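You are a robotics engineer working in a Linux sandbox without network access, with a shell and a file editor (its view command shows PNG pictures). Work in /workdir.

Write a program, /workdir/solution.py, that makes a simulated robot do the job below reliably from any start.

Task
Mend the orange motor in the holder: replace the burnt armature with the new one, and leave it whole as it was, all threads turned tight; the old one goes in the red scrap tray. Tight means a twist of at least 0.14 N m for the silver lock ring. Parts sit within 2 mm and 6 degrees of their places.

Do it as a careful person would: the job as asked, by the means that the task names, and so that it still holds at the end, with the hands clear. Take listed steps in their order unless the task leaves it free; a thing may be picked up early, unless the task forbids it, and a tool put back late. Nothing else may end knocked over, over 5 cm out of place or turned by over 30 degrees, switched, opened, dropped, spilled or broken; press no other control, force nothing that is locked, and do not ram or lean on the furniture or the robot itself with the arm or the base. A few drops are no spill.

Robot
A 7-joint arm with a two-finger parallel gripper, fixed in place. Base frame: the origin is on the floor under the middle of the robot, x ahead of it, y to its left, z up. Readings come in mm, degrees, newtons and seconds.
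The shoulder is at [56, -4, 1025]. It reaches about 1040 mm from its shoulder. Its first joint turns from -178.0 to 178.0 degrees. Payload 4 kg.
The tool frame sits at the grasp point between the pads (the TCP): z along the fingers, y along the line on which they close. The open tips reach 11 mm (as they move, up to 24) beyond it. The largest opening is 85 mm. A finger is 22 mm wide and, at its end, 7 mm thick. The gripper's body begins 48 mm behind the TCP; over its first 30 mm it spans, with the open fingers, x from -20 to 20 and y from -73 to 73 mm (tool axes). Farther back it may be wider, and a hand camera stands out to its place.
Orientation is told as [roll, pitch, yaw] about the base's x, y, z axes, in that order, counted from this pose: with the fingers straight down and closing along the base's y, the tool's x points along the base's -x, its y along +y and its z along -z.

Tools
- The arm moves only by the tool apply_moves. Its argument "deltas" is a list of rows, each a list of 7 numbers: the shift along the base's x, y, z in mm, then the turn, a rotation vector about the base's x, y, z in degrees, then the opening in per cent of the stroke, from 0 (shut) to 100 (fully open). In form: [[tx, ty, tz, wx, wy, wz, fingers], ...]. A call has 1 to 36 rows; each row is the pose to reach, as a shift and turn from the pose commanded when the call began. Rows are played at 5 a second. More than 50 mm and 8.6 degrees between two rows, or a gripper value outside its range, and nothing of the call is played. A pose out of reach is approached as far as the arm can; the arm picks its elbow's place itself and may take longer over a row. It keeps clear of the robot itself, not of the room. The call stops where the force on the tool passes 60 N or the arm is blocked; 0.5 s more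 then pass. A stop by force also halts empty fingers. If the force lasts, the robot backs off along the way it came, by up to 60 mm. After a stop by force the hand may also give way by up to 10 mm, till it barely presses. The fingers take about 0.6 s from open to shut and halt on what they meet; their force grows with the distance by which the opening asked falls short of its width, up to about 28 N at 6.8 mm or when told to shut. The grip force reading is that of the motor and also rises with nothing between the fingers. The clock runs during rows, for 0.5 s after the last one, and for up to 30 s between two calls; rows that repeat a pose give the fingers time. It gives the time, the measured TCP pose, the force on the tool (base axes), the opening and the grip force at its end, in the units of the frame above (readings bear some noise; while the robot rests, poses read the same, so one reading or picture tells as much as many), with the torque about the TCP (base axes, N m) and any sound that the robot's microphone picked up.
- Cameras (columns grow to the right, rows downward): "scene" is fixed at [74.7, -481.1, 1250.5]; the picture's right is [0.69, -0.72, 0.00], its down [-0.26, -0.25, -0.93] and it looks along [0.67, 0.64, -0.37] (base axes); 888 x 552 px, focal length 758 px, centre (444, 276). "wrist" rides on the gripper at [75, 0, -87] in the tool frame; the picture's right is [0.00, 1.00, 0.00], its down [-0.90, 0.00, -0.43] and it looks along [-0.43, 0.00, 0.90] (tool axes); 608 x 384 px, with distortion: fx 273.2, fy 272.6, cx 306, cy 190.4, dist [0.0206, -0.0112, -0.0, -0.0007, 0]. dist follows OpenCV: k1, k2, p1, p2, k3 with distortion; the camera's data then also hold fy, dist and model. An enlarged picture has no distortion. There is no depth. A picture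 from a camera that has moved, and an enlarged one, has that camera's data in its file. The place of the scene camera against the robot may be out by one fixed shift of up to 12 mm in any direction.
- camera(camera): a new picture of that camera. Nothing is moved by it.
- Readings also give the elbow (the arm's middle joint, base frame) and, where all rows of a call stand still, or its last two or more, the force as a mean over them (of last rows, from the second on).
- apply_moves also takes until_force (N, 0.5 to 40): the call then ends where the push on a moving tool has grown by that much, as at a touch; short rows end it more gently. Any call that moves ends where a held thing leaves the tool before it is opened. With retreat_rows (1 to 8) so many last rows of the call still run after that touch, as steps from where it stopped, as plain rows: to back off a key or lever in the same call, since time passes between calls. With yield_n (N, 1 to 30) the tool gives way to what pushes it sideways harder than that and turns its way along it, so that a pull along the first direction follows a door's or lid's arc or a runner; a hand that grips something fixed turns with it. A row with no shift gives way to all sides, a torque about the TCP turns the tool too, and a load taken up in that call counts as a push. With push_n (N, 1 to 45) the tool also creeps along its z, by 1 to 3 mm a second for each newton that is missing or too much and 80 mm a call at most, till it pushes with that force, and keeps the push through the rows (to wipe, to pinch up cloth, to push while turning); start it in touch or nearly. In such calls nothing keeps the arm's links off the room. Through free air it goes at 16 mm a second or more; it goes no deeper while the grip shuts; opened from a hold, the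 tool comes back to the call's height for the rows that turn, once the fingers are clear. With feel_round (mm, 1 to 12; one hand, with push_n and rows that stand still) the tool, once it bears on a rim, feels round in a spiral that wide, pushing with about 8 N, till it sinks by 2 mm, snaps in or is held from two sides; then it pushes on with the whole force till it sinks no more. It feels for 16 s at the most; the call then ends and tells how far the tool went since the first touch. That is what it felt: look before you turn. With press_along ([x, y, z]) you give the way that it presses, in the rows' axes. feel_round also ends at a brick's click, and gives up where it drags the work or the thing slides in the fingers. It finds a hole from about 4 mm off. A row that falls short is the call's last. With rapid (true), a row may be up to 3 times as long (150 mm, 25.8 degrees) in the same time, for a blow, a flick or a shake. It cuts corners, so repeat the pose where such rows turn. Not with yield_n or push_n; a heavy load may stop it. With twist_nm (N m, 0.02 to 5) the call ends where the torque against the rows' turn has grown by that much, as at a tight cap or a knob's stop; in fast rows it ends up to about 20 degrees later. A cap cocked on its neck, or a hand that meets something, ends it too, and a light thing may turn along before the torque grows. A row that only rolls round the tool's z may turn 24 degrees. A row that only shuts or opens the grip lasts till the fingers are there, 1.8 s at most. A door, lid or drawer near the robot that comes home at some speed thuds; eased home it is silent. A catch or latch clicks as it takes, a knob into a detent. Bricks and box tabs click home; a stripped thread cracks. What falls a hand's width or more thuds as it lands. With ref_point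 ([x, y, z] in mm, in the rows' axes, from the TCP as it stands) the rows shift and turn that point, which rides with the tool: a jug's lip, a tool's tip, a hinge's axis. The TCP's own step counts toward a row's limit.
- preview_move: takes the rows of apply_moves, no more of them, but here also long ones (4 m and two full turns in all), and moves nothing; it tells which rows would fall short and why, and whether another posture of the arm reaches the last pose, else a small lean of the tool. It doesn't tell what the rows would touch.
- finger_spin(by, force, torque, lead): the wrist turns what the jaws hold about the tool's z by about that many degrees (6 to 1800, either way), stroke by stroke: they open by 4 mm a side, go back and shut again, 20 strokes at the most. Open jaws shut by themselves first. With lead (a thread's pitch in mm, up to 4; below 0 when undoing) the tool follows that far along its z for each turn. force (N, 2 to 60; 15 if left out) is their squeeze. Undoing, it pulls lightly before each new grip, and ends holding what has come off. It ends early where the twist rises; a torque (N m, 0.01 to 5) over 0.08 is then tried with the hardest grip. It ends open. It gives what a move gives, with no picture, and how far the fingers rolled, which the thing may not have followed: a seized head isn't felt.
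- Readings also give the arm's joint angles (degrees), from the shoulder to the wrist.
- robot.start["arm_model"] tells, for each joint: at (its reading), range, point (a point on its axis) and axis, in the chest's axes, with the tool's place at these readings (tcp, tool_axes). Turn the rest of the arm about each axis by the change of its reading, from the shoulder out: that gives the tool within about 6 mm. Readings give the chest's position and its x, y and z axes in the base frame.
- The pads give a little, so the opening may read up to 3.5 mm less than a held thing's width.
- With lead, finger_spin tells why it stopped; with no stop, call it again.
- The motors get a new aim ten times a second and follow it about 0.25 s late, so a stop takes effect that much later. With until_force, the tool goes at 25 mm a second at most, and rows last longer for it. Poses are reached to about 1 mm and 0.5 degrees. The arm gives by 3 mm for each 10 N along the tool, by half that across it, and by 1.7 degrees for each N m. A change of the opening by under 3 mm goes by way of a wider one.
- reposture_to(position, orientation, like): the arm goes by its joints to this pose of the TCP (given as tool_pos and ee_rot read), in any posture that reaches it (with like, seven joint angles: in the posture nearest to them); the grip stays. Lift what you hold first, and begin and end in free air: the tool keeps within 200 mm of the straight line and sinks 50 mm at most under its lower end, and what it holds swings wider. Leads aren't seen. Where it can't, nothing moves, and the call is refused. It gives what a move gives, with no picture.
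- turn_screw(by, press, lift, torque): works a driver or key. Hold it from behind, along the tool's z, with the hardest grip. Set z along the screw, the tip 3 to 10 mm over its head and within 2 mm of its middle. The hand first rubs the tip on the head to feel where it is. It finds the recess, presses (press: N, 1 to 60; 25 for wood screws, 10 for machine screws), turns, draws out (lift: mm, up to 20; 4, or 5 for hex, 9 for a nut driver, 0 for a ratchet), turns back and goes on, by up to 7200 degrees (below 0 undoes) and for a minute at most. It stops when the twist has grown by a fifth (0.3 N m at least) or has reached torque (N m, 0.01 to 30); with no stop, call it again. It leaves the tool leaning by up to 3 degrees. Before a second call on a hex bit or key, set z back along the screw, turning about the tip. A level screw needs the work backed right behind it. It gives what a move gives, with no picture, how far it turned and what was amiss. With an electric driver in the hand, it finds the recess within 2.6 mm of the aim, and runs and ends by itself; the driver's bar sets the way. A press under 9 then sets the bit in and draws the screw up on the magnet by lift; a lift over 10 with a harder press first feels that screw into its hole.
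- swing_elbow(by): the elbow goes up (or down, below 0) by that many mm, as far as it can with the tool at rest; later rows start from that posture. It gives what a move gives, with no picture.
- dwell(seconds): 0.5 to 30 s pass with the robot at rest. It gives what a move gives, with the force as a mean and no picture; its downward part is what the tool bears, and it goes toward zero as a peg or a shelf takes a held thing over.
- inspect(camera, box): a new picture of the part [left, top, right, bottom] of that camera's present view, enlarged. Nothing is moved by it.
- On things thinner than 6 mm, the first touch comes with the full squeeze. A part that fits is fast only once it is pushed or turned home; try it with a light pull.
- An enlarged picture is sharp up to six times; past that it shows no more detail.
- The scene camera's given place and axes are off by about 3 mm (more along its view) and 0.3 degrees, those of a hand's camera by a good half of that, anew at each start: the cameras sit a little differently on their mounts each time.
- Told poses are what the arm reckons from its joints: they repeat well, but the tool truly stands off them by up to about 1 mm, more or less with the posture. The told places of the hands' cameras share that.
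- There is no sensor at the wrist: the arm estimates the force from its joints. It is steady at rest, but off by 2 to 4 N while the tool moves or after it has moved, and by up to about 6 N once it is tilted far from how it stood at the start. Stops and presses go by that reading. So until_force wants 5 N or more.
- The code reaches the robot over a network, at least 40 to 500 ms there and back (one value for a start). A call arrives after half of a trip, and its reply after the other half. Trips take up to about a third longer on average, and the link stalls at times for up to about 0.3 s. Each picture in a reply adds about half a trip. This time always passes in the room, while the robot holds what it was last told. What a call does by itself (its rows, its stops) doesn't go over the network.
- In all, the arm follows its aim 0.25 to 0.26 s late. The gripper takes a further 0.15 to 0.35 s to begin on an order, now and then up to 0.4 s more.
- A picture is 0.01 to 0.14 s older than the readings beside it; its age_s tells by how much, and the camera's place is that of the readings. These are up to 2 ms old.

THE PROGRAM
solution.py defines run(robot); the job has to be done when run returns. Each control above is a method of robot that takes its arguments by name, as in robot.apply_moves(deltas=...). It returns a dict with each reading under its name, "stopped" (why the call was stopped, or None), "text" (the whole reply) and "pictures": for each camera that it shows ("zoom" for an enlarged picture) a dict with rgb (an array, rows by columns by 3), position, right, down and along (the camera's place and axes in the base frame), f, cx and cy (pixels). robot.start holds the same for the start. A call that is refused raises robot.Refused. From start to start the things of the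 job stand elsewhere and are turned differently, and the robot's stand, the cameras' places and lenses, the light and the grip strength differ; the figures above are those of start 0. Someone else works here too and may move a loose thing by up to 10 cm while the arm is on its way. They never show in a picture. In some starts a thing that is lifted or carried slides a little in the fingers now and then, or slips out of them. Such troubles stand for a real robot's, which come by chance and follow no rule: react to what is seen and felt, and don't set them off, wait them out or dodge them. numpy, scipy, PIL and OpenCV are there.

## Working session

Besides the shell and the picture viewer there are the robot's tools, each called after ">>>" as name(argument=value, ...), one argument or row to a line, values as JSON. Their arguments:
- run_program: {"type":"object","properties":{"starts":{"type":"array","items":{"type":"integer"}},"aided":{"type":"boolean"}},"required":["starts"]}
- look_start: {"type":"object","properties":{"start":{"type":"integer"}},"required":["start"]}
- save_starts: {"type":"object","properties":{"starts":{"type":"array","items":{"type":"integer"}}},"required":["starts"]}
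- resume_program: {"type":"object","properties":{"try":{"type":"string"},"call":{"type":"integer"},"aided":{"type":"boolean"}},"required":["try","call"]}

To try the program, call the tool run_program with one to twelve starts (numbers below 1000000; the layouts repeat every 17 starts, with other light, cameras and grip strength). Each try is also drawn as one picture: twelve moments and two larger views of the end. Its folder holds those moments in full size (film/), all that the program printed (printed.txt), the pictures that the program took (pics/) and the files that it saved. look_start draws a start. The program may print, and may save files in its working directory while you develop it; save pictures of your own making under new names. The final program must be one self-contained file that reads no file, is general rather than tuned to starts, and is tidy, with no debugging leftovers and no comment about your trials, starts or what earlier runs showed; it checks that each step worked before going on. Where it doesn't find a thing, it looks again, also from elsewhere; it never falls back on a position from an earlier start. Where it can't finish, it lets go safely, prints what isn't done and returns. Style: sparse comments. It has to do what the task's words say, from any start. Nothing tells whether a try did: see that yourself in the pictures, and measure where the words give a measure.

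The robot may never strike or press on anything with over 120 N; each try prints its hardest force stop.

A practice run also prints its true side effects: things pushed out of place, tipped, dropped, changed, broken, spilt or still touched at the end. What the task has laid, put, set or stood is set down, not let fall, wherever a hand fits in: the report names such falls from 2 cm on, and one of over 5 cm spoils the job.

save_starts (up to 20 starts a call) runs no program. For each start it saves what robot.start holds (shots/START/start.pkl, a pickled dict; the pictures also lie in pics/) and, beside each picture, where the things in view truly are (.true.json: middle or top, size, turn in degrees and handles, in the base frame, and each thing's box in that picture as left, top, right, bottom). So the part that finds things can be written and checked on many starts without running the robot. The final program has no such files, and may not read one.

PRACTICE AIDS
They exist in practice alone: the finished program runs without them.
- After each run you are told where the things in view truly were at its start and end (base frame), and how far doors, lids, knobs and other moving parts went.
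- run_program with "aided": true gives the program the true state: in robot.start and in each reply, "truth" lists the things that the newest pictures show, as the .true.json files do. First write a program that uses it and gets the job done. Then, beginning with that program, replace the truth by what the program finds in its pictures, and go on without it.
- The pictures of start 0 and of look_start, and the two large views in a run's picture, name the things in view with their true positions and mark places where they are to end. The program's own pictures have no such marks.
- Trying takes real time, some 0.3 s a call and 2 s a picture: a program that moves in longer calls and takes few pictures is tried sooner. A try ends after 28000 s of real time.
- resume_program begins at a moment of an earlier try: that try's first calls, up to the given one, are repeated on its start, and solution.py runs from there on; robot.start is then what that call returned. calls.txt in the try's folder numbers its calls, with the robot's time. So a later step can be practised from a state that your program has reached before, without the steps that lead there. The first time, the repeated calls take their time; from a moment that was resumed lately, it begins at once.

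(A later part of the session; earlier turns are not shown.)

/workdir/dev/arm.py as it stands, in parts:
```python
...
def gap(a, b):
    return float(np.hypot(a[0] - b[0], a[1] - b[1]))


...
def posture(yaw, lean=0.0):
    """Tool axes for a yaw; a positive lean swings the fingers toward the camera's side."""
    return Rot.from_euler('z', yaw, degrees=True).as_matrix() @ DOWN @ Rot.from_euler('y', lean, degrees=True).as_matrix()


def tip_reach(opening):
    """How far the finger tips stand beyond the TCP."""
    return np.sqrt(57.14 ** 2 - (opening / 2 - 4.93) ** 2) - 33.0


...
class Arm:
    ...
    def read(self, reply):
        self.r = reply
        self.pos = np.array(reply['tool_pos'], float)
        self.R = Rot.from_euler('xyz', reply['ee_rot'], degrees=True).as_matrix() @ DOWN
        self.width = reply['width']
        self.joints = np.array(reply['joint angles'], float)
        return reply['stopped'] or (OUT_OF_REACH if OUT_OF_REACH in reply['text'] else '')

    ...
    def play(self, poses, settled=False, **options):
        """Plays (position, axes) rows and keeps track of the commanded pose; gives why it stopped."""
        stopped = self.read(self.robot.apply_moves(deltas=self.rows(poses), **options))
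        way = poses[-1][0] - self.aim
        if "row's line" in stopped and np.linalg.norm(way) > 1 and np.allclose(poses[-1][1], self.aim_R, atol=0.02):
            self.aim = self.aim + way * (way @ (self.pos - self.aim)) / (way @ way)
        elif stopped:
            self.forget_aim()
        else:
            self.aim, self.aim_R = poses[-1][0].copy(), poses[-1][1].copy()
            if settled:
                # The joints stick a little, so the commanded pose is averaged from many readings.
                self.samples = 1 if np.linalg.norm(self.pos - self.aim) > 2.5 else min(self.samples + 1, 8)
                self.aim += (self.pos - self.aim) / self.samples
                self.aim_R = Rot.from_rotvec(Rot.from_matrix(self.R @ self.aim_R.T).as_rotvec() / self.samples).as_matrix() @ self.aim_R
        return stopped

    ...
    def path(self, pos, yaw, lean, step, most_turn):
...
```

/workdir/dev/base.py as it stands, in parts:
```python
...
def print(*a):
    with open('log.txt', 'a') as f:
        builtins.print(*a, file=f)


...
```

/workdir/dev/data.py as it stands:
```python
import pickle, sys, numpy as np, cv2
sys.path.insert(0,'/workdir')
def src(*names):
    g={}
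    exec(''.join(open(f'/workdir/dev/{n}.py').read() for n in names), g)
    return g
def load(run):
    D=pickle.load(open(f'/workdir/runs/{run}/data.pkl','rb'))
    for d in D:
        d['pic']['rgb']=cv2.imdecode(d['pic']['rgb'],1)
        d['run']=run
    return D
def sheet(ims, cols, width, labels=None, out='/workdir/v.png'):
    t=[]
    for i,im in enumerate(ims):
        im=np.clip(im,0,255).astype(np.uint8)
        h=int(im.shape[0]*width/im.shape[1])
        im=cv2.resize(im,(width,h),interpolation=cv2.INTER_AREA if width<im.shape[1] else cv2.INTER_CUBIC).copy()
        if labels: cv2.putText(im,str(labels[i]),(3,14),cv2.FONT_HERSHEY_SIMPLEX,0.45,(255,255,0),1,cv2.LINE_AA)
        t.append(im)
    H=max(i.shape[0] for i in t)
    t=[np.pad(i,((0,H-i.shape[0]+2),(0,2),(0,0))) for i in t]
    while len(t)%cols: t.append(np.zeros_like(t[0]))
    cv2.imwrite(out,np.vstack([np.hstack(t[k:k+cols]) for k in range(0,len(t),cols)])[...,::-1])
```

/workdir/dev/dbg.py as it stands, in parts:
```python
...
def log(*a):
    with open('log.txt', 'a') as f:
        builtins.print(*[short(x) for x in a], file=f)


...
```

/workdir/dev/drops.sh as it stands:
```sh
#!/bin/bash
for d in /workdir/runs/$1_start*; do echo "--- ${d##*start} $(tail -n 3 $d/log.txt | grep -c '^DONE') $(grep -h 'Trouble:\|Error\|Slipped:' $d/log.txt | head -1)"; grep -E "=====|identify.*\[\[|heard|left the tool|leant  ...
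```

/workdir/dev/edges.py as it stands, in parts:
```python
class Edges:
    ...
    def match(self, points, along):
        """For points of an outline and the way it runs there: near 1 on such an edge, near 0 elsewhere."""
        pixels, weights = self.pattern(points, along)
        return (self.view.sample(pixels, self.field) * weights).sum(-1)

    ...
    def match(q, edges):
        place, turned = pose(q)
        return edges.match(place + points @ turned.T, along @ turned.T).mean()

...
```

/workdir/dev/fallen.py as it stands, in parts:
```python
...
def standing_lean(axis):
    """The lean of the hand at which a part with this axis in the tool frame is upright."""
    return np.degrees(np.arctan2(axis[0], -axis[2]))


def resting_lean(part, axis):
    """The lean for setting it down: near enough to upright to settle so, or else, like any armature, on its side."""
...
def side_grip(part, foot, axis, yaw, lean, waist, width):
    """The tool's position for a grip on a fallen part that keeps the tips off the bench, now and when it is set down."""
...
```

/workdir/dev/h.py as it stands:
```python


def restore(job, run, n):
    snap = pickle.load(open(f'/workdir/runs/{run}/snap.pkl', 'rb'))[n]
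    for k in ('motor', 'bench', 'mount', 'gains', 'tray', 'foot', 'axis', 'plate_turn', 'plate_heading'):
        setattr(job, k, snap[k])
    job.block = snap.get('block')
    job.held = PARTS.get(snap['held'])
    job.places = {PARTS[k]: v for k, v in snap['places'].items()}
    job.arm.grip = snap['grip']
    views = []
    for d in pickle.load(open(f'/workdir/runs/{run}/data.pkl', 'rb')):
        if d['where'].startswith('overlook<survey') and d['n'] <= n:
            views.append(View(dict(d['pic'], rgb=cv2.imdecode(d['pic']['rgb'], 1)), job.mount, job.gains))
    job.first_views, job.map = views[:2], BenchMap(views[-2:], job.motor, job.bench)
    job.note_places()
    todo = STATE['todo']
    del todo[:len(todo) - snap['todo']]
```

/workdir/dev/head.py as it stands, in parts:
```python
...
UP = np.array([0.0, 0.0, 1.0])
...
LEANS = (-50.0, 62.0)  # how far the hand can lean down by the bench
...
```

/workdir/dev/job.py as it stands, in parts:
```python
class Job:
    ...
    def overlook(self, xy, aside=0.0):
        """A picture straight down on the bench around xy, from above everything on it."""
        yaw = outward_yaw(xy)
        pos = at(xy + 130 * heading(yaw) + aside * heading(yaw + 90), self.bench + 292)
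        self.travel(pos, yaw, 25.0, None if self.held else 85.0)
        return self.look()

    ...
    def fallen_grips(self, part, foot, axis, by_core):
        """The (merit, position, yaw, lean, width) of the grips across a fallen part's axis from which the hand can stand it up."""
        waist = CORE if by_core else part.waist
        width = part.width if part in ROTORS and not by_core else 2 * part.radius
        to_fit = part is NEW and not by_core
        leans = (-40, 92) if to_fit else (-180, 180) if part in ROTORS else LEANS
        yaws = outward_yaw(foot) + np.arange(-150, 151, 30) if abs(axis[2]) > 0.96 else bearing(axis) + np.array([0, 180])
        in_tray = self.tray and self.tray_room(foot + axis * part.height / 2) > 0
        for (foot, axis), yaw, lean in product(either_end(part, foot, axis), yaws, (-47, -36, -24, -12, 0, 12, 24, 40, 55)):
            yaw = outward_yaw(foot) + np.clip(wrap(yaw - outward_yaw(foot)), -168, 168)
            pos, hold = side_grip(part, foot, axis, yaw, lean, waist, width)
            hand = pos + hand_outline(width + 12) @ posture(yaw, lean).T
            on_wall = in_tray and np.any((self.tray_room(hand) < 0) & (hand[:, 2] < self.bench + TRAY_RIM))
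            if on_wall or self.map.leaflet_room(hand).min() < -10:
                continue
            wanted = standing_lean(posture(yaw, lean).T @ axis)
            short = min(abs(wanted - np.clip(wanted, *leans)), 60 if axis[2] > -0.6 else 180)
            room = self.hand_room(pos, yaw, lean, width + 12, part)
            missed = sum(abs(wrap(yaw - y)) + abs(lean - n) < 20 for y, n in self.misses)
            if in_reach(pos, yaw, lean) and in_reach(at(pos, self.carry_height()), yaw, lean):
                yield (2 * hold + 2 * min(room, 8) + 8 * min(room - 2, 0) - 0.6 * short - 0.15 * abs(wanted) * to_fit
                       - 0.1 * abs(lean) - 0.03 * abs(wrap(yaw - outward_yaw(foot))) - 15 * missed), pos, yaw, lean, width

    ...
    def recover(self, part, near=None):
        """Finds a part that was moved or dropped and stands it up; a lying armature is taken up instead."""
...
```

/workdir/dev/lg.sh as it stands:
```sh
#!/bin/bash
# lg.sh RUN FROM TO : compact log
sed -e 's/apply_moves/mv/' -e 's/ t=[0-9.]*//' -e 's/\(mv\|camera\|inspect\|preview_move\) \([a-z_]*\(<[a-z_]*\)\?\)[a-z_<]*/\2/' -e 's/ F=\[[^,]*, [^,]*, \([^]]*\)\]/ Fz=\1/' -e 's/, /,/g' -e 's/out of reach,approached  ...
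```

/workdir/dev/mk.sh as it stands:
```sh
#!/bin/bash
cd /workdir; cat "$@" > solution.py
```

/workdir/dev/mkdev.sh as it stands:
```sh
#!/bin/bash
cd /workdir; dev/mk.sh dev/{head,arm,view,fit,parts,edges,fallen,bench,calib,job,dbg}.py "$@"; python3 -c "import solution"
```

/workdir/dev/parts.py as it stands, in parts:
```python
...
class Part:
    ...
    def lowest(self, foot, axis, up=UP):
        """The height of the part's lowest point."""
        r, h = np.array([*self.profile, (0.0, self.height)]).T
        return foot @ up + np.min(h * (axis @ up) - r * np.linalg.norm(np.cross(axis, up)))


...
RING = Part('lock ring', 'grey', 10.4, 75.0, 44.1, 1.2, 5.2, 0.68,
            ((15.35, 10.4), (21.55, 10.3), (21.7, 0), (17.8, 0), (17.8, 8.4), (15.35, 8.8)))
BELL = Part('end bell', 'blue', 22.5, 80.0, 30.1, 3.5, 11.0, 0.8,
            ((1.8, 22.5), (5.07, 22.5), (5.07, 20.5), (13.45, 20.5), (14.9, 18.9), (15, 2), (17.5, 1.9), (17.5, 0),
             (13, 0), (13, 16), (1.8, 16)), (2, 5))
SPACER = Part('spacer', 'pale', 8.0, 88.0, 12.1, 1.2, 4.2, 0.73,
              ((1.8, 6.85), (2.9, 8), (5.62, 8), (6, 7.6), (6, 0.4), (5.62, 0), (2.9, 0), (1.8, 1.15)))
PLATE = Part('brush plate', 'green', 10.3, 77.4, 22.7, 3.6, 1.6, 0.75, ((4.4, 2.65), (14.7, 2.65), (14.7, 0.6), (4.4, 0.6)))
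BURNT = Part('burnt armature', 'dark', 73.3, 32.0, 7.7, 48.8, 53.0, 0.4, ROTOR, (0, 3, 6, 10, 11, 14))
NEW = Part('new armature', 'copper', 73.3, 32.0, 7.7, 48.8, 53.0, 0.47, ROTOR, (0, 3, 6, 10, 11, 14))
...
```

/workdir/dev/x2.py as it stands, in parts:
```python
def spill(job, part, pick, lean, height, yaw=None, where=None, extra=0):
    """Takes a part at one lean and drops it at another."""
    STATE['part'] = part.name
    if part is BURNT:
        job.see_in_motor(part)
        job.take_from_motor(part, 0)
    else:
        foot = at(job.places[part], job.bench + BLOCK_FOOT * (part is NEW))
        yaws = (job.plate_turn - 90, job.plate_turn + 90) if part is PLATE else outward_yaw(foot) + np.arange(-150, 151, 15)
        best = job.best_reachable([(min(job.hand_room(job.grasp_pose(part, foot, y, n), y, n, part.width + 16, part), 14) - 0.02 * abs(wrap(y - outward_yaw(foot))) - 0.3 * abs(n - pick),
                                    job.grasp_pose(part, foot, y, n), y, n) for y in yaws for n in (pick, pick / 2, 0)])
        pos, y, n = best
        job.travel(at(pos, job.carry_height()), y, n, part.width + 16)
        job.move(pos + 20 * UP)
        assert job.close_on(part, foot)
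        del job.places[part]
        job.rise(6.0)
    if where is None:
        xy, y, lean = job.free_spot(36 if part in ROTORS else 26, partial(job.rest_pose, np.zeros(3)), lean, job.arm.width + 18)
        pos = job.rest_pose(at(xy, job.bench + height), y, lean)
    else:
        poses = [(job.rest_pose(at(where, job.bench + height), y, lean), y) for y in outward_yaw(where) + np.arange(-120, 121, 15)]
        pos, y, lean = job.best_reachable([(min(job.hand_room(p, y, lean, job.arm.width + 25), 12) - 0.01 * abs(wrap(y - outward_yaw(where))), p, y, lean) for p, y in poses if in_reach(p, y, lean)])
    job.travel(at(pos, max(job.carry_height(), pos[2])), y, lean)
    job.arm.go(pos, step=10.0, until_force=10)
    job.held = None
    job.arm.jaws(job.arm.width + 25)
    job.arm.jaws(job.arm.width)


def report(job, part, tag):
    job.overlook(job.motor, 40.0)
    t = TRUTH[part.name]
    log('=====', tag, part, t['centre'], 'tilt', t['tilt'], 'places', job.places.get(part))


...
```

```bash
cd /workdir; cat > dev/t_rim.py <<'E'
import sys; sys.path.insert(0,'/workdir/dev')
from data import *
G=src('head','arm','view','fit','parts','edges','fallen','bench','calib','job'); globals().update(G)
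for part,foot,axis in ((PLATE,np.array([0,0,10.3]),-UP),(RING,np.array([0,0,10.4]),-UP),(BELL,np.array([0,0,22.5]),-UP)):
  print(part.name)
  for lean in (-47,-36,-24,-18,-12,-6,0,12,24,40,55):
    w=2*part.radius
    pos,hold=side_grip(part,foot,axis,0,lean,part.waist,w)
    R=posture(0,lean); c=R.T@(foot+axis*part.waist-pos)
    wanted=standing_lean(R.T@axis); short=abs(wanted-np.clip(wanted,*LEANS))
    later=R@posture(0,resting_lean(part,R.T@axis)).T@UP
    corners=pos+tip_reach(w)*R[:,2]+np.array([-11,11])[:,None]*R[:,0]
    print(lean,'across %.1f deep %.1f hold %.1f tilt %.0f clear_now %.1f clear_later %.1f merit %.1f'%(c[0],tip_reach(w)-c[2],hold,short,corners[:,2].min()-part.lowest(foot,axis),(corners@later).min()-part.lowest(foot,axis,later),2*hold-0.6*short-0.1*abs(lean)))
E
python3 dev/t_rim.py; grep -l "roll_over" runs/*/log.txt | while read f; do echo == $f; grep -n -B6 -A3 "roll_over" $f | grep -v "^[0-9]*-   >" | sed -e 's/apply_moves//' -e 's/ F=\[[^]]*\]//' -e 's/ q=\[[^]]*\]//' -e 's/ t=[0-9.]*//' -e 's/<[a-z_<]*//' | grep "HELD\|MOVED" | cut -c1-190; done | head -120
```

```text
brush plate
-47 across 5.5 deep 5.0 hold -0.3 tilt 71 clear_now 1.3 clear_later -2.7 merit -48.0
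-36 across 2.0 deep 2.5 hold 0.6 tilt 82 clear_now 1.4 clear_later 2.0 merit -51.7
-24 across -1.5 deep 2.5 hold 2.6 tilt 94 clear_now 1.3 clear_later 5.2 merit -53.6
-18 across -2.0 deep 3.5 hold 3.7 tilt 100 clear_now 1.4 clear_later 5.1 merit -54.4
-12 across -3.0 deep 4.5 hold 4.7 tilt 106 clear_now 1.4 clear_later 5.2 merit -55.3
-6 across -5.5 deep 5.5 hold 5.8 tilt 112 clear_now 1.5 clear_later 6.6 merit -56.3
0 across -5.0 deep 6.5 hold 6.3 tilt 118 clear_now 2.2 clear_later 5.1 merit -58.1
12 across 3.5 deep 4.5 hold 4.5 tilt 118 clear_now 1.3 clear_later 4.8 merit -63.0
24 across 0.5 deep 3.0 hold 2.7 tilt 106 clear_now 1.3 clear_later 4.4 merit -60.7
40 across -2.5 deep 2.5 hold 1.1 tilt 90 clear_now 1.3 clear_later 2.8 merit -55.9
55 across -5.5 deep 5.0 hold 0.8 tilt 75 clear_now 1.3 clear_later -1.4 merit -49.0
lock ring
-47 across 8.5 deep 3.0 hold 2.6 tilt 71 clear_now 1.3 clear_later 3.6 merit -42.0
-36 across 8.5 deep 3.0 hold 2.6 tilt 82 clear_now 1.3 clear_later 3.6 merit -47.5
-24 across 8.0 deep 3.0 hold 2.8 tilt 94 clear_now 1.2 clear_later 3.7 merit -53.2
-18 across 8.0 deep 3.0 hold 3.1 tilt 100 clear_now 1.4 clear_later 3.9 merit -55.5
-12 across 6.5 deep 3.0 hold 3.1 tilt 106 clear_now 1.3 clear_later 5.3 merit -58.5
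-6 across 7.0 deep 3.5 hold 3.7 tilt 112 clear_now 1.3 clear_later 4.4 merit -60.5
0 across -7.5 deep 3.5 hold 3.7 tilt 118 clear_now 1.7 clear_later 16.7 merit -63.4
12 across -8.0 deep 3.0 hold 3.1 tilt 118 clear_now 1.6 clear_later 4.9 merit -65.7
24 across -8.0 deep 3.0 hold 2.8 tilt 106 clear_now 1.2 clear_later 5.6 merit -60.4
40 across -8.5 deep 2.5 hold 2.6 tilt 90 clear_now 1.7 clear_later 5.2 merit -52.8
55 across -8.5 deep 3.0 hold 2.6 tilt 75 clear_now 1.4 clear_later 5.4 merit -45.2
end bell
-47 across 4.5 deep 7.5 hold 6.4 tilt 71 clear_now 1.6 clear_later 1.4 merit -34.6
-36 across 3.5 deep 7.0 hold 6.3 tilt 82 clear_now 1.4 clear_later 1.7 merit -40.1
-24 across 2.0 deep 7.0 hold 6.3 tilt 94 clear_now 1.4 clear_later 2.1 merit -46.1
-18 across 1.5 deep 7.5 hold 6.4 tilt 100 clear_now 1.4 clear_later 1.5 merit -49.0
-12 across 2.0 deep 8.5 hold 6.4 tilt 106 clear_now 1.3 clear_later 1.0 merit -51.9
-6 across -0.5 deep 9.0 hold 6.5 tilt 112 clear_now 1.3 clear_later 3.3 merit -54.9
0 across -5.0 deep 10.0 hold 6.5 tilt 118 clear_now 1.5 clear_later 6.9 merit -57.8
12 across -2.5 deep 8.5 hold 6.4 tilt 118 clear_now 1.4 clear_later 1.1 merit -59.1
24 across -3.0 deep 7.0 hold 6.3 tilt 106 clear_now 1.9 clear_later 1.3 merit -53.3
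40 across -4.5 deep 7.0 hold 6.3 tilt 90 clear_now 2.0 clear_later 1.1 merit -45.3
55 across -5.0 deep 8.5 hold 6.4 tilt 75 clear_now 1.7 clear_later 1.4 merit -37.7
== runs/026_start120/log.txt
131-106  park [brush plate] pos=[505.3, -65.1, 802.3] rot=[0.5, 62.0, -103.4] w=29.0 HELD brush plate [0.2, -0.5, 24.4] tilt 94
132-107  lower_to [brush plate] pos=[505.0, -65.6, 785.3] rot=[0.7, 62.3, -103.2] w=29.0 !! stopped in row 15: TOUCH HELD brush plate [-0.2, -0.1, 24.0] tilt 93
134:108  roll_over [brush plate] pos=[505.0, -65.7, 785.4] rot=[0.0, 61.8, -103.8] w=29.0 HELD brush plate [0.0, -0.1, 24.2] tilt 94
135:109  roll_over [brush plate] pos=[502.9, -74.6, 782.6] rot=[0.1, 62.0, -103.7] w=29.0 HELD brush plate [2.7, -0.7, 21.2] tilt 55
136-110  let_go [brush plate] pos=[502.6, -74.7, 780.8] rot=[0.4, 62.0, -103.4] w=42.9 MOVED brush plate [506.0, -60.0, 765.0] yaw 7.0 tilt 0 MOVED lock ring [546.0, -97.0, 765.0] yaw 29.0 t
== runs/029_start24/log.txt
312-220  park [brush plate] pos=[747.1, -35.0, 803.7] rot=[0.0, 55.7, -139.9] w=29.2 HELD brush plate [-2.6, -0.1, 22.3] tilt 112
313-221  lower_to [brush plate] pos=[747.4, -35.1, 787.1] rot=[0.2, 56.1, -139.6] w=29.2 HELD brush plate [-2.7, 0.3, 23.0] tilt 112
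315:222  roll_over [brush plate] pos=[747.3, -35.2, 787.2] rot=[0.2, 56.1, -139.6] w=28.1 HELD brush plate [-2.8, -4.1, 35.6] tilt 180
316:223  roll_over [brush plate] pos=[738.2, -42.3, 782.6] rot=[0.2, 56.2, -140.0] w=28.1 HELD brush plate [8.6, -3.4, 44.4] tilt 180
371-267  park [brush plate] pos=[617.2, 197.1, 801.2] rot=[0.0, -43.9, 55.1] w=29.2 HELD brush plate [-8.5, -0.0, 20.9] tilt 81
372-268  lower_to [brush plate] pos=[617.5, 197.5, 784.9] rot=[0.0, -43.9, 55.2] w=29.2 !! stopped in row 15: TOUCH HELD brush plate [-7.6, -0.0, 21.1] tilt 81
374:269  roll_over [brush plate] pos=[617.7, 197.4, 784.9] rot=[0.0, -43.9, 55.2] w=29.2 HELD brush plate [-7.6, 0.2, 21.1] tilt 81
375:270  roll_over [brush plate] pos=[614.3, 193.1, 784.6] rot=[-0.1, -44.6, 55.3] w=29.2 HELD brush plate [-8.6, 0.0, 20.6] tilt 78
376-271  let_go [brush plate] pos=[614.1, 193.0, 784.6] rot=[-0.1, -44.6, 55.3] w=42.9 MOVED brush plate [636.0, 236.0, 766.0] yaw -32.0 tilt 144
== runs/029_start25/log.txt
315-228  park [brush plate] pos=[709.1, -347.2, 800.4] rot=[0.2, 62.0, -134.1] w=29.7 HELD brush plate [-2.6, -0.7, 21.5] tilt 112
316-229  lower_to [brush plate] pos=[709.4, -347.1, 785.0] rot=[0.2, 62.0, -134.0] w=29.7 !! stopped in row 15: TOUCH HELD brush plate [-2.1, -0.1, 21.7] tilt 112
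318:230  roll_over [brush plate] pos=[709.3, -347.1, 784.8] rot=[0.2, 62.0, -134.1] w=28.1 HELD brush plate [-1.1, 3.6, 38.0] tilt 144
319:231  roll_over [brush plate] pos=[699.5, -356.9, 780.8] rot=[0.2, 62.1, -134.1] w=28.1 HELD brush plate [8.9, 3.8, 48.4] tilt 144
353-257  park [brush plate] pos=[545.8, -51.5, 806.7] rot=[-0.3, -43.5, 76.2] w=29.7 HELD brush plate [-2.2, 0.2, 23.8] tilt 76
354-258  lower_to [brush plate] pos=[545.8, -51.4, 790.9] rot=[0.1, -43.9, 75.9] w=29.7 !! stopped in row 14: TOUCH HELD brush plate [-2.6, 0.1, 23.1] tilt 76
356:259  roll_over [brush plate] pos=[545.8, -51.4, 790.9] rot=[0.1, -43.9, 75.9] w=28.1 HELD brush plate [16.4, -2.8, 20.1] tilt 0
357:260  roll_over [brush plate] pos=[545.2, -56.5, 786.9] rot=[0.1, -44.0, 76.0] w=28.1 HELD brush plate [10.9, -1.4, 19.9] tilt 1
358-261  let_go [brush plate] pos=[545.2, -56.8, 786.5] rot=[0.0, -44.0, 76.0] w=42.1 MOVED brush plate [550.0, -51.0, 765.0] yaw -7.0 tilt 0
```

```bash
cd /workdir && cat > dev/r2.py <<'E'


def dev_main(job, todo):
    restore(job, '053_start230', 194)
    job.recover(PLATE, np.array([574.0, 137.0]))
    job.overlook(job.motor)
E
python3 - <<'E'
p='/workdir/dev/job.py'
s=open(p).read()
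def rep(a,b):
    global s
    assert s.count(a)==1,a
    s=s.replace(a,b)
rep('''            wanted = standing_lean(posture(yaw, lean).T @ axis)
            short =''','''            hold += 1.5 * min(hold - 4, 0) * (part is PLATE)
            wanted = standing_lean(posture(yaw, lean).T @ axis)
            short =''')
open(p,'w').write(s)
E
bash dev/mkdev.sh dev/h.py dev/r2.py; sed -n 192,196p runs/053_start230/calls.txt
```

```text
192 441.9 s apply_moves
193 442.1 s inspect
194 443.6 s apply_moves
195 443.8 s inspect
196 445.6 s preview_move
```

>>> resume_program(
  try="053_start230",
  call=194,
  aided=true,
)

```text
start 230: the program ran to its end; ended at 485 s after 22 calls; force stops 0; side effects: none; picture: runs/054_start230/film.png
truly, at the start (base frame, mm): new armature middle [711.0, -13.0, 802.0], turned -73.0 degrees; blue end bell middle [630.0, 5.0, 851.0], turned -90.0 degrees; silver lock ring middle [630.0, 5.0, 840.0], turned -90.0 degrees; red scrap tray top [610.0, -230.0, 764.0], turned -93.0 degrees; motor leaflet middle [644.0, 390.0, 893.0], turned -90.0 degrees; beech block middle [711.0, -13.0, 770.0], turned -65.0 degrees
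truly, at the end (base frame, mm): new armature middle [630.0, 5.0, 829.0], turned -71.0 degrees; green brush plate middle [557.0, 18.0, 765.0], turned -89.0 degrees; cream shaft spacer middle [700.0, 75.0, 764.0], turned -45.0 degrees; blue end bell middle [610.0, -95.0, 771.0], turned -150.0 degrees; silver lock ring middle [690.0, -104.0, 765.0], turned 29.0 degrees; burnt armature middle [611.0, -221.0, 775.0], turned 176.0 degrees; red scrap tray top [610.0, -231.0, 764.0], turned -93.0 degrees; beech block middle [711.0, -13.0, 770.0], turned -65.0 degrees; insulating tape middle [795.0, -90.0, 769.0], turned 90.0 degrees; red scrap tray middle [610.0, -231.0, 772.0], turned -93.0 degrees; motor leaflet middle [644.0, 390.0, 893.0], turned -90.0 degrees; servo extension lead middle [909.0, 123.0, 761.0]; corner zip bag middle [895.0, 185.0, 761.0], turned 90.0 degrees; parts tray middle [805.0, 320.0, 770.0], turned 88.0 degrees; silver can motor middle [947.0, 80.0, 767.0], turned -10.0 degrees; flat parts box lid middle [943.0, -66.0, 773.0], turned to -0.0 degrees (shut 0.0, open 170.0)
truly, parts that move: flat parts box lid turns from 0 (shut) to 170 (open) degrees: -0 at the start, -0 to -0 on the way, -0 at the end
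FAILED .py", line 939, in move
    self.check_hold(stopped)
    ~~~~~~~~~~~~~~~^^^^^^^^^
  File "solution.py", line 949, in check_hold
    raise Slipped
<run_path>.Slipped: a part slipped out of the fingers
```

```bash
cd /workdir; r=$(ls runs | tail -1); echo $r; bash dev/lg.sh $r 0 999 230
```

```text
054_start230
0 start  [None] pos=[543.8,43.5,914.6] rot=[0.1,30.1,-134.4] Fz=0.7 w=40.4 q=[9,24,26,114,-59,43,104] MOVED new armature [630.0,5.0,829.0] yaw -71.0 tilt 0 MOVED end bell [610.0,-95.0,771.0] yaw -150.0 tilt 0 MOVED lock ring [690.
1 travel<hover_by [brush plate] pos=[510.5,73.1,915.3] rot=[0.0,30.2,-134.9] Fz=1.7 w=40.4 q=[12,20,24,121,-60,38,102] MOVED brush plate [575.0,137.0,765.0] yaw 96.0 tilt 180 MOVED spacer [700.0,75.0,764.0] yaw -45.0 tilt 0
2 examine<recover [brush plate]
3 examine<recover [brush plate] pos=[542.9,41.5,915.4] rot=[0.0,30.2,-134.9] Fz=2.4 w=40.4 q=[10,24,27,115,-59,43,104]
4 examine<recover [brush plate]
   > fit_fallen ['brush plate'] [[574.11,136.21,769.02],[0.05,0.02,1.0],0.84]
   > identify ['brush plate'] [[574.28,136.28,772.22],[-0.05,-0.02,-1.0]]
   > best_reachable [] [[581.71,128.76,788.62],135.14,-36,29.4]
   > detour [562.16,85.09,914.87]
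6 travel<take_fallen [brush plate] pos=[562.0,85.4,915.5] rot=[0.0,30.0,-134.9] Fz=0.2 w=40.4 q=[15,25,25,112,-59,40,96]
7 travel<take_fallen [brush plate] pos=[562.5,85.9,915.0] rot=[0.0,-24.3,134.9] Fz=-0.3 w=40.4 q=[22,53,50,68,-47,99,-20]
8 travel<take_fallen [brush plate] pos=[581.9,129.1,914.8] rot=[0.2,-24.3,134.9] Fz=2.7 w=41.6 q=[24,55,50,62,-50,101,-26]
9 swing_elbow travel<take_fallen<recover [brush plate] pos=[582.0,128.9,915.1] rot=[0.1,-24.3,134.9] Fz=-1.1 w=41.6 q=[13,50,21,61,-32,92,-36] !! OOR: row 1
10 travel<take_fallen [brush plate] pos=[582.0,128.4,914.9] rot=[0.2,-36.2,134.9] Fz=0.3 w=41.6 q=[6,57,18,51,-37,103,-37]
11 swing_elbow travel<take_fallen<recover [brush plate] pos=[582.0,128.5,915.1] rot=[0.2,-36.2,134.9] Fz=0.1 w=41.6 q=[6,57,18,51,-37,103,-37] !! OOR: row 1
12 close_on<take_fallen [brush plate] pos=[581.9,128.4,817.8] rot=[0.2,-36.2,134.9] Fz=-0.1 w=41.6 q=[6,63,16,56,-37,93,-32]
13 close_on<take_fallen [brush plate] pos=[581.8,128.8,789.3] rot=[0.2,-36.2,134.9] Fz=1.8 w=41.6 q=[6,66,16,56,-37,91,-31]
14 close_on<take_fallen [brush plate] pos=[581.7,128.9,788.8] rot=[-0.3,-36.2,135.2] Fz=0.4 w=29.1 q=[6,66,16,57,-37,90,-30]
15 take_fallen<recover [brush plate] pos=[582.1,129.1,818.7] rot=[-0.3,-36.2,135.2] Fz=1.8 w=29.1 q=[6,63,16,56,-37,93,-32] HELD brush plate [5.4,-0.5,25.4] tilt 178
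   > best_reachable [] [[533.31,-72.05,782.09],225.85,62.0]
   > free_spot [] [[549.34,-55.54],225.85,62.0]
17 rise<travel [brush plate] pos=[581.8,129.0,909.4] rot=[-0.3,-36.2,135.2] Fz=-0.6 w=29.1 q=[6,57,16,52,-36,102,-37] HELD brush plate [4.8,-0.0,25.5] tilt 178
18 travel<park [brush plate] pos=[581.9,128.6,909.2] rot=[-0.1,-0.1,135.2] Fz=0.9 w=29.1 q=[29,39,27,80,-19,66,-44] HELD brush plate [5.5,-0.3,25.2] tilt 145
19 travel<park [brush plate] pos=[559.5,34.1,909.3] rot=[-0.1,14.4,178.3] Fz=0.1 w=0.0 q=[17,26,18,104,-11,38,4] !! heard: thud | stopped in row 10: the held thing left the tool; the commanded pose is now the measured one HELD bru
FAILED ~~~~~~~~~~~~~~~~~~~~~^^^^^^^^^^^
  File "solution.py",line 1714,in dev_main
    job.recover(PLATE,np.array([574.0,137.0]))
    ~~~~~~~~~~~^^^^^^^^^^^^^^^^^^^^^^^^^^^^^^^^^
  File "solution.py",line 1416,in recover
    near = self.park() if self.held else foot[:2]
           ~~~~~~~~~^^
  File "solution.py",line 1211,in park
    self.travel(at(self.rest_pose(place,yaw,lean),self.carry_height()),yaw,lean)
    ~~~~~~~~~~~^^^^^^^^^^^^^^^^^^^^^^^^^^^^^^^^^^^^^^^^^^^^^^^^^^^^^^^^^^^^^^^^^^^^^^
  File "solution.py",line 988,in travel
    self.move(over,yaw,level,opening=opening,step=step,hold=3)
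    ~~~~~~~~~^^^^^^^^^^^^^^^^^^^^^^^^^^^^^^^^^^^^^^^^^^^^^^^^^^^^^^
  File "solution.py",line 939,in move
    self.check_hold(stopped)
    ~~~~~~~~~~~~~~~^^^^^^^^^
  File "solution.py",line 949,in check_hold
    raise Slipped
<run_path>.Slipped: a part slipped out of the fingers

20  [brush plate] MOVED burnt armature [611.0,-221.0,775.0] yaw 176.0 tilt 90
21 back_off [brush plate] pos=[559.8,34.3,930.0] rot=[-0.1,14.3,178.2] Fz=0.0 w=0.0 q=[18,24,18,102,-10,41,3]
   > back_off [] None
```

```bash
cd /workdir; sed -i 's/assert job.close_on(part, foot)/assert job.close_on(part, foot, part.width)/' dev/x2.py && cat > dev/r2.py <<'E'


def settle(job, near=None):
    for _ in range(3):
        try:
            return job.recover(PLATE, near)
        except Slipped:
            near = None


def dev_main(job, todo):
    restore(job, '053_start230', 194)
    settle(job, np.array([574.0, 137.0]))
    report(job, PLATE, 'first')
    for k in range(4):
        try:
            spill(job, PLATE, 48.0, -50.0 if k % 2 == 0 else -50.0, 12.0)
        except (Slipped, AssertionError, TypeError) as e:
            log('===== spill failed', repr(e))
            job.places.pop(PLATE, None)
        report(job, PLATE, 'dropped')
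        settle(job)
        report(job, PLATE, 'recovered')
E
bash dev/mkdev.sh dev/h.py dev/x2.py dev/r2.py; cat > dev/t_z.py <<'E'
import sys,glob,re,os; sys.path.insert(0,'/workdir/dev')
from data import *
G=src('head','arm','view','fit','parts'); globals().update(G)
P={p.name:p for p in (RING,BELL,SPACER,PLATE,NEW,BURNT)}
for f in sorted(glob.glob('/workdir/runs/0[2-5]*/log.txt')):
    T={}
    for l in open(f):
        for m in re.finditer(r'MOVED ([a-z ]+) (\[[^]]*\]) yaw \S+ tilt (\d+)',l): T[m.group(1)]=(eval(m.group(2)),int(m.group(3)))
        m=re.match(r"   > identify \['([a-z ]+)'\] (\[\[.*\]\])",l)
        if m and m.group(1) in T:
            p=P[m.group(1)]; foot,axis=map(np.array,eval(m.group(2))); c=foot+axis*p.height/2; t,tilt=T[p.name]
            if gap(c,t)<6 and t[2]<785:
                low=p.lowest(foot,axis)-759.8
                print(f.split('/')[3],p.name,tilt,'z err %.1f snapped %.1f'%(c[2]-t[2],c[2]-low-t[2]))
E
python3 dev/t_z.py | awk '{k=$2" "$3; if($3 ~ /^[0-9]/) k=$2; e=$(NF-2); s=$NF; if(s*s<25){n[k]++; E[k]+=e*e; S[k]+=s*s; M[k]+=e; N[k]+=s}} END{for(k in n) printf "%s n=%d rms %.2f mean %.2f | snapped rms %.2f mean %.2f\n",k,n[k],sqrt(E[k]/n[k]),M[k]/n[k],sqrt(S[k]/n[k]),N[k]/n[k]}'
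```

```text
spacer n=8 rms 1.20 mean 0.95 | snapped rms 0.09 mean -0.07
lock ring n=17 rms 0.95 mean 0.69 | snapped rms 1.28 mean 0.87
burnt armature n=9 rms 0.87 mean -0.59 | snapped rms 3.70 mean -3.70
end bell n=6 rms 1.35 mean 0.13 | snapped rms 0.21 mean 0.03
brush plate n=29 rms 1.56 mean -0.46 | snapped rms 0.85 mean 0.49
```

>>> resume_program(
  try="053_start230",
  call=194,
  aided=true,
)

```text
start 230: the program ran to its end; ended at 1130 s after 321 calls; force stops 0; side effects: none; picture: runs/055_start230/film.png
truly, at the start (base frame, mm): new armature middle [711.0, -13.0, 802.0], turned -73.0 degrees; blue end bell middle [630.0, 5.0, 851.0], turned -90.0 degrees; silver lock ring middle [630.0, 5.0, 840.0], turned -90.0 degrees; red scrap tray top [610.0, -230.0, 764.0], turned -93.0 degrees; motor leaflet middle [644.0, 390.0, 893.0], turned -90.0 degrees; beech block middle [711.0, -13.0, 770.0], turned -65.0 degrees
truly, at the end (base frame, mm): new armature middle [630.0, 5.0, 829.0], turned -71.0 degrees; green brush plate middle [570.0, -39.0, 765.0], turned 153.0 degrees; cream shaft spacer middle [700.0, 75.0, 764.0], turned -45.0 degrees; blue end bell middle [610.0, -95.0, 771.0], turned -150.0 degrees; silver lock ring middle [690.0, -104.0, 765.0], turned 29.0 degrees; burnt armature middle [611.0, -221.0, 775.0], turned 176.0 degrees; red scrap tray top [610.0, -231.0, 764.0], turned -93.0 degrees; beech block middle [711.0, -13.0, 770.0], turned -65.0 degrees; red scrap tray middle [610.0, -231.0, 772.0], turned -93.0 degrees; insulating tape middle [795.0, -90.0, 769.0], turned 90.0 degrees
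truly, parts that move: flat parts box lid turns from 0 (shut) to 170 (open) degrees: -0 at the start, -0 to -0 on the way, -0 at the end
```

```bash
cd /workdir; r=$(ls runs | tail -1); echo $r; bash dev/lg.sh $r 0 999 400 | grep "=====\|identify\|roll_over\|left the\|lower_to\|let_go\|take_fallen<recover.*HELD\|FAILED\|free_spot" | sed -e 's/ q=\[[^]]*\]//' -e 's/stopped in row//' | cut -c1-220
```

```text
055_start230
   > identify ['brush plate'] [[574.31,136.44,771.71],[-0.04,-0.03,-1.0]]
15 take_fallen<recover [brush plate] pos=[581.9,129.1,818.3] rot=[0.0,-36.0,135.0] Fz=0.2 w=29.1 HELD brush plate [4.7,-0.0,25.4] tilt 178
   > free_spot [] [[549.34,-45.54],225.85,62.0]
26 lower_to<park [brush plate] pos=[532.9,-61.5,782.4] rot=[0.0,62.1,-133.9] Fz=1.7 w=29.1 !!  14: TOUCH HELD brush plate [5.2,-0.5,25.7] tilt 83
   > lower_to [] -0.16
27 roll_over<park [brush plate] pos=[529.1,-65.7,781.8] rot=[0.6,63.0,-133.3] Fz=9.8 w=29.1 HELD brush plate [5.7,-0.1,26.2] tilt 81
28 let_go<park [brush plate] pos=[528.9,-65.9,781.8] rot=[0.4,63.0,-133.7] Fz=0.8 w=43.2 MOVED brush plate [568.0,-35.0,765.0] yaw 176.0 tilt 180
29 let_go<park [brush plate] pos=[527.2,-68.2,796.0] rot=[0.3,62.2,-133.8] Fz=-1.9 w=43.2
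   > identify ['brush plate'] [[566.49,-35.76,768.99],[0.1,0.0,-1.0]]
41 take_fallen<recover [brush plate] pos=[563.3,-41.5,815.6] rot=[0.2,-12.3,56.4] Fz=0.1 w=28.4 HELD brush plate [-2.9,0.4,21.7] tilt 180
   > free_spot [] [[549.34,-75.54],225.85,62.0]
52 lower_to<park [brush plate] pos=[538.1,-87.2,786.3] rot=[-0.2,62.0,-134.2] Fz=0.7 w=28.4 !!  14: TOUCH HELD brush plate [-3.4,-0.6,21.9] tilt 106
   > lower_to [] 0.54
53 roll_over<park [brush plate] pos=[530.7,-94.4,786.0] rot=[0.0,62.5,-134.1] Fz=9.0 w=28.4 HELD brush plate [-3.1,-0.5,22.1] tilt 105
54 let_go<park [brush plate] pos=[530.4,-94.7,786.1] rot=[0.0,62.6,-134.2] Fz=0.4 w=42.4 MOVED brush plate [553.0,-68.0,765.0] yaw -14.0 tilt 180
55 let_go<park [brush plate] pos=[528.6,-96.9,800.1] rot=[-0.1,62.1,-134.2] Fz=0.0 w=42.4
   > identify ['brush plate'] [[551.68,-68.44,770.93],[0.07,0.08,-0.99]]
67 take_fallen<recover [brush plate] pos=[558.7,-68.9,817.2] rot=[0.2,-12.1,172.5] Fz=0.5 w=29.1 HELD brush plate [-1.0,-0.2,22.9] tilt 179
   > free_spot [] [[549.34,-75.54],225.85,62.0]
77 lower_to<park [brush plate] pos=[535.6,-89.4,784.6] rot=[0.1,62.0,-134.4] Fz=1.4 w=29.1 !!  14: TOUCH HELD brush plate [-0.7,0.2,23.4] tilt 106
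   > lower_to [] -0.72
78 roll_over<park [brush plate] pos=[528.8,-96.4,784.7] rot=[0.2,62.7,-134.1] Fz=10.0 w=29.1 HELD brush plate [-0.8,-0.6,24.0] tilt 105
79 let_go<park [brush plate] pos=[528.6,-96.7,784.8] rot=[0.1,62.7,-134.2] Fz=1.7 w=43.2 MOVED brush plate [543.0,-80.0,773.0] yaw 43.0 tilt 113
80 let_go<park [brush plate] pos=[526.7,-99.2,798.9] rot=[0.0,62.2,-134.3] Fz=-0.5 w=43.2
   > identify ['brush plate'] [[540.33,-82.33,772.65],[-0.68,-0.62,0.39]]
92 take_fallen<recover [brush plate] pos=[533.1,-89.8,824.8] rot=[-0.1,-0.2,-137.7] Fz=-1.2 w=29.6 HELD brush plate [14.0,-0.5,21.8] tilt 112
   > free_spot [] [[549.34,-55.54],60.85,-43.75]
103 lower_to<park [brush plate] pos=[543.9,-66.7,794.4] rot=[0.0,-43.5,61.0] Fz=2.3 w=29.6 !!  9: TOUCH HELD brush plate [12.8,0.1,22.9] tilt 156
   > lower_to [] 8.01
104 let_go<park [brush plate] pos=[543.9,-66.7,794.3] rot=[-0.2,-44.0,61.1] Fz=-0.2 w=43.6 MOVED brush plate [547.0,-61.0,765.0] yaw -120.0 tilt 180
105 let_go<park [brush plate] pos=[543.9,-66.7,812.8] rot=[-0.2,-44.0,61.1] Fz=2.7 w=43.6
   > identify ['brush plate'] [[546.28,-61.52,769.64],[-0.01,-0.04,-1.0]]
117 take_fallen<recover [brush plate] pos=[553.2,-62.2,816.2] rot=[-0.2,-11.8,173.3] Fz=0.3 w=29.1 HELD brush plate [-2.0,-0.4,21.1] tilt 180
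   > free_spot [] [[549.34,-55.54],225.85,62.0]
127 lower_to<park [brush plate] pos=[535.7,-70.5,786.7] rot=[0.1,62.0,-134.0] Fz=2.4 w=29.1 !!  15: TOUCH HELD brush plate [-1.5,-0.5,26.3] tilt 107
   > lower_to [] -0.12
128 roll_over<park [brush plate] pos=[527.7,-78.1,786.4] rot=[0.2,62.8,-133.6] Fz=9.1 w=29.1 HELD brush plate [-1.8,-0.1,25.9] tilt 106
129 let_go<park [brush plate] pos=[527.4,-78.5,786.5] rot=[0.1,62.9,-133.8] Fz=0.8 w=43.2 MOVED brush plate [553.0,-53.0,765.0] yaw -65.0 tilt 180
130 let_go<park [brush plate] pos=[525.9,-80.5,800.6] rot=[0.0,62.0,-134.0] Fz=0.1 w=43.2
   > identify ['brush plate'] [[551.99,-53.92,770.9],[0.08,0.04,-1.0]]
142 take_fallen<recover [brush plate] pos=[558.8,-54.4,817.2] rot=[0.1,-12.1,174.1] Fz=-1.1 w=28.8 HELD brush plate [-2.1,-0.7,23.2] tilt 180
   > free_spot [] [[549.34,-55.54],225.85,62.0]
152 lower_to<park [brush plate] pos=[537.2,-69.3,785.6] rot=[-0.3,61.9,-134.3] Fz=2.1 w=29.1 !!  14: TOUCH HELD brush plate [-2.1,-0.7,22.9] tilt 107
   > lower_to [] -0.48
153 roll_over<park [brush plate] pos=[529.4,-75.5,785.3] rot=[-0.2,62.6,-134.0] Fz=9.2 w=29.1 HELD brush plate [-1.8,-0.2,23.3] tilt 106
154 let_go<park [brush plate] pos=[529.1,-75.8,785.5] rot=[-0.2,62.6,-134.0] Fz=0.4 w=43.6 MOVED brush plate [552.0,-45.0,766.0] yaw -15.0 tilt 144
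155 let_go<park [brush plate] pos=[527.7,-78.9,799.6] rot=[-0.3,62.1,-134.0] Fz=0.5 w=43.6
   > identify ['brush plate'] [[552.48,-42.25,770.31],[-0.17,-0.57,-0.8]]
167 take_fallen<recover [brush plate] pos=[550.4,-49.3,815.6] rot=[-0.3,-12.0,73.6] Fz=0.8 w=29.6 HELD brush plate [-0.3,0.7,19.1] tilt 144
   > free_spot [] [[549.34,-55.54],225.85,62.0]
172 rise<travel [brush plate] pos=[538.0,-67.4,908.1] rot=[0.3,29.8,-134.0] Fz=2.7 w=0.0 !!  1: the held thing left the tool; the commanded pose is now the measured one
   > identify ['brush plate'] [[536.42,-56.32,759.65],[0.07,-0.0,1.0]]
===== first brush plate [537.0,-56.0,765.0] tilt 0 places [536.5,-56.4]
   > free_spot [] [[549.34,-55.54],75.85,-43.75]
===== dropped brush plate [552.0,-33.0,765.0] tilt 0 places None
   > identify ['brush plate'] [[551.5,-33.23,759.0],[0.15,0.03,0.99]]
===== recovered brush plate [552.0,-33.0,765.0] tilt 0 places [551.58,-33.16]
   > free_spot [] [[549.34,-55.54],45.85,-43.75]
===== dropped brush plate [566.0,-37.0,765.0] tilt 0 places None
   > identify ['brush plate'] [[565.26,-37.25,759.96],[0.09,-0.0,1.0]]
===== recovered brush plate [566.0,-37.0,765.0] tilt 0 places [565.49,-37.55]
   > free_spot [] [[549.34,-55.54],75.85,-43.75]
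===== dropped brush plate [556.0,-33.0,765.0] tilt 0 places None
   > identify ['brush plate'] [[555.6,-32.96,759.42],[0.1,0.0,0.99]]
===== recovered brush plate [556.0,-33.0,765.0] tilt 0 places [555.67,-33.04]
   > free_spot [] [[559.34,-55.54],60.85,-43.75]
===== dropped brush plate [570.0,-39.0,765.0] tilt 0 places None
   > identify ['brush plate'] [[569.32,-39.78,758.14],[0.07,0.02,1.0]]
===== recovered brush plate [570.0,-39.0,765.0] tilt 0 places [569.62,-39.56]
```

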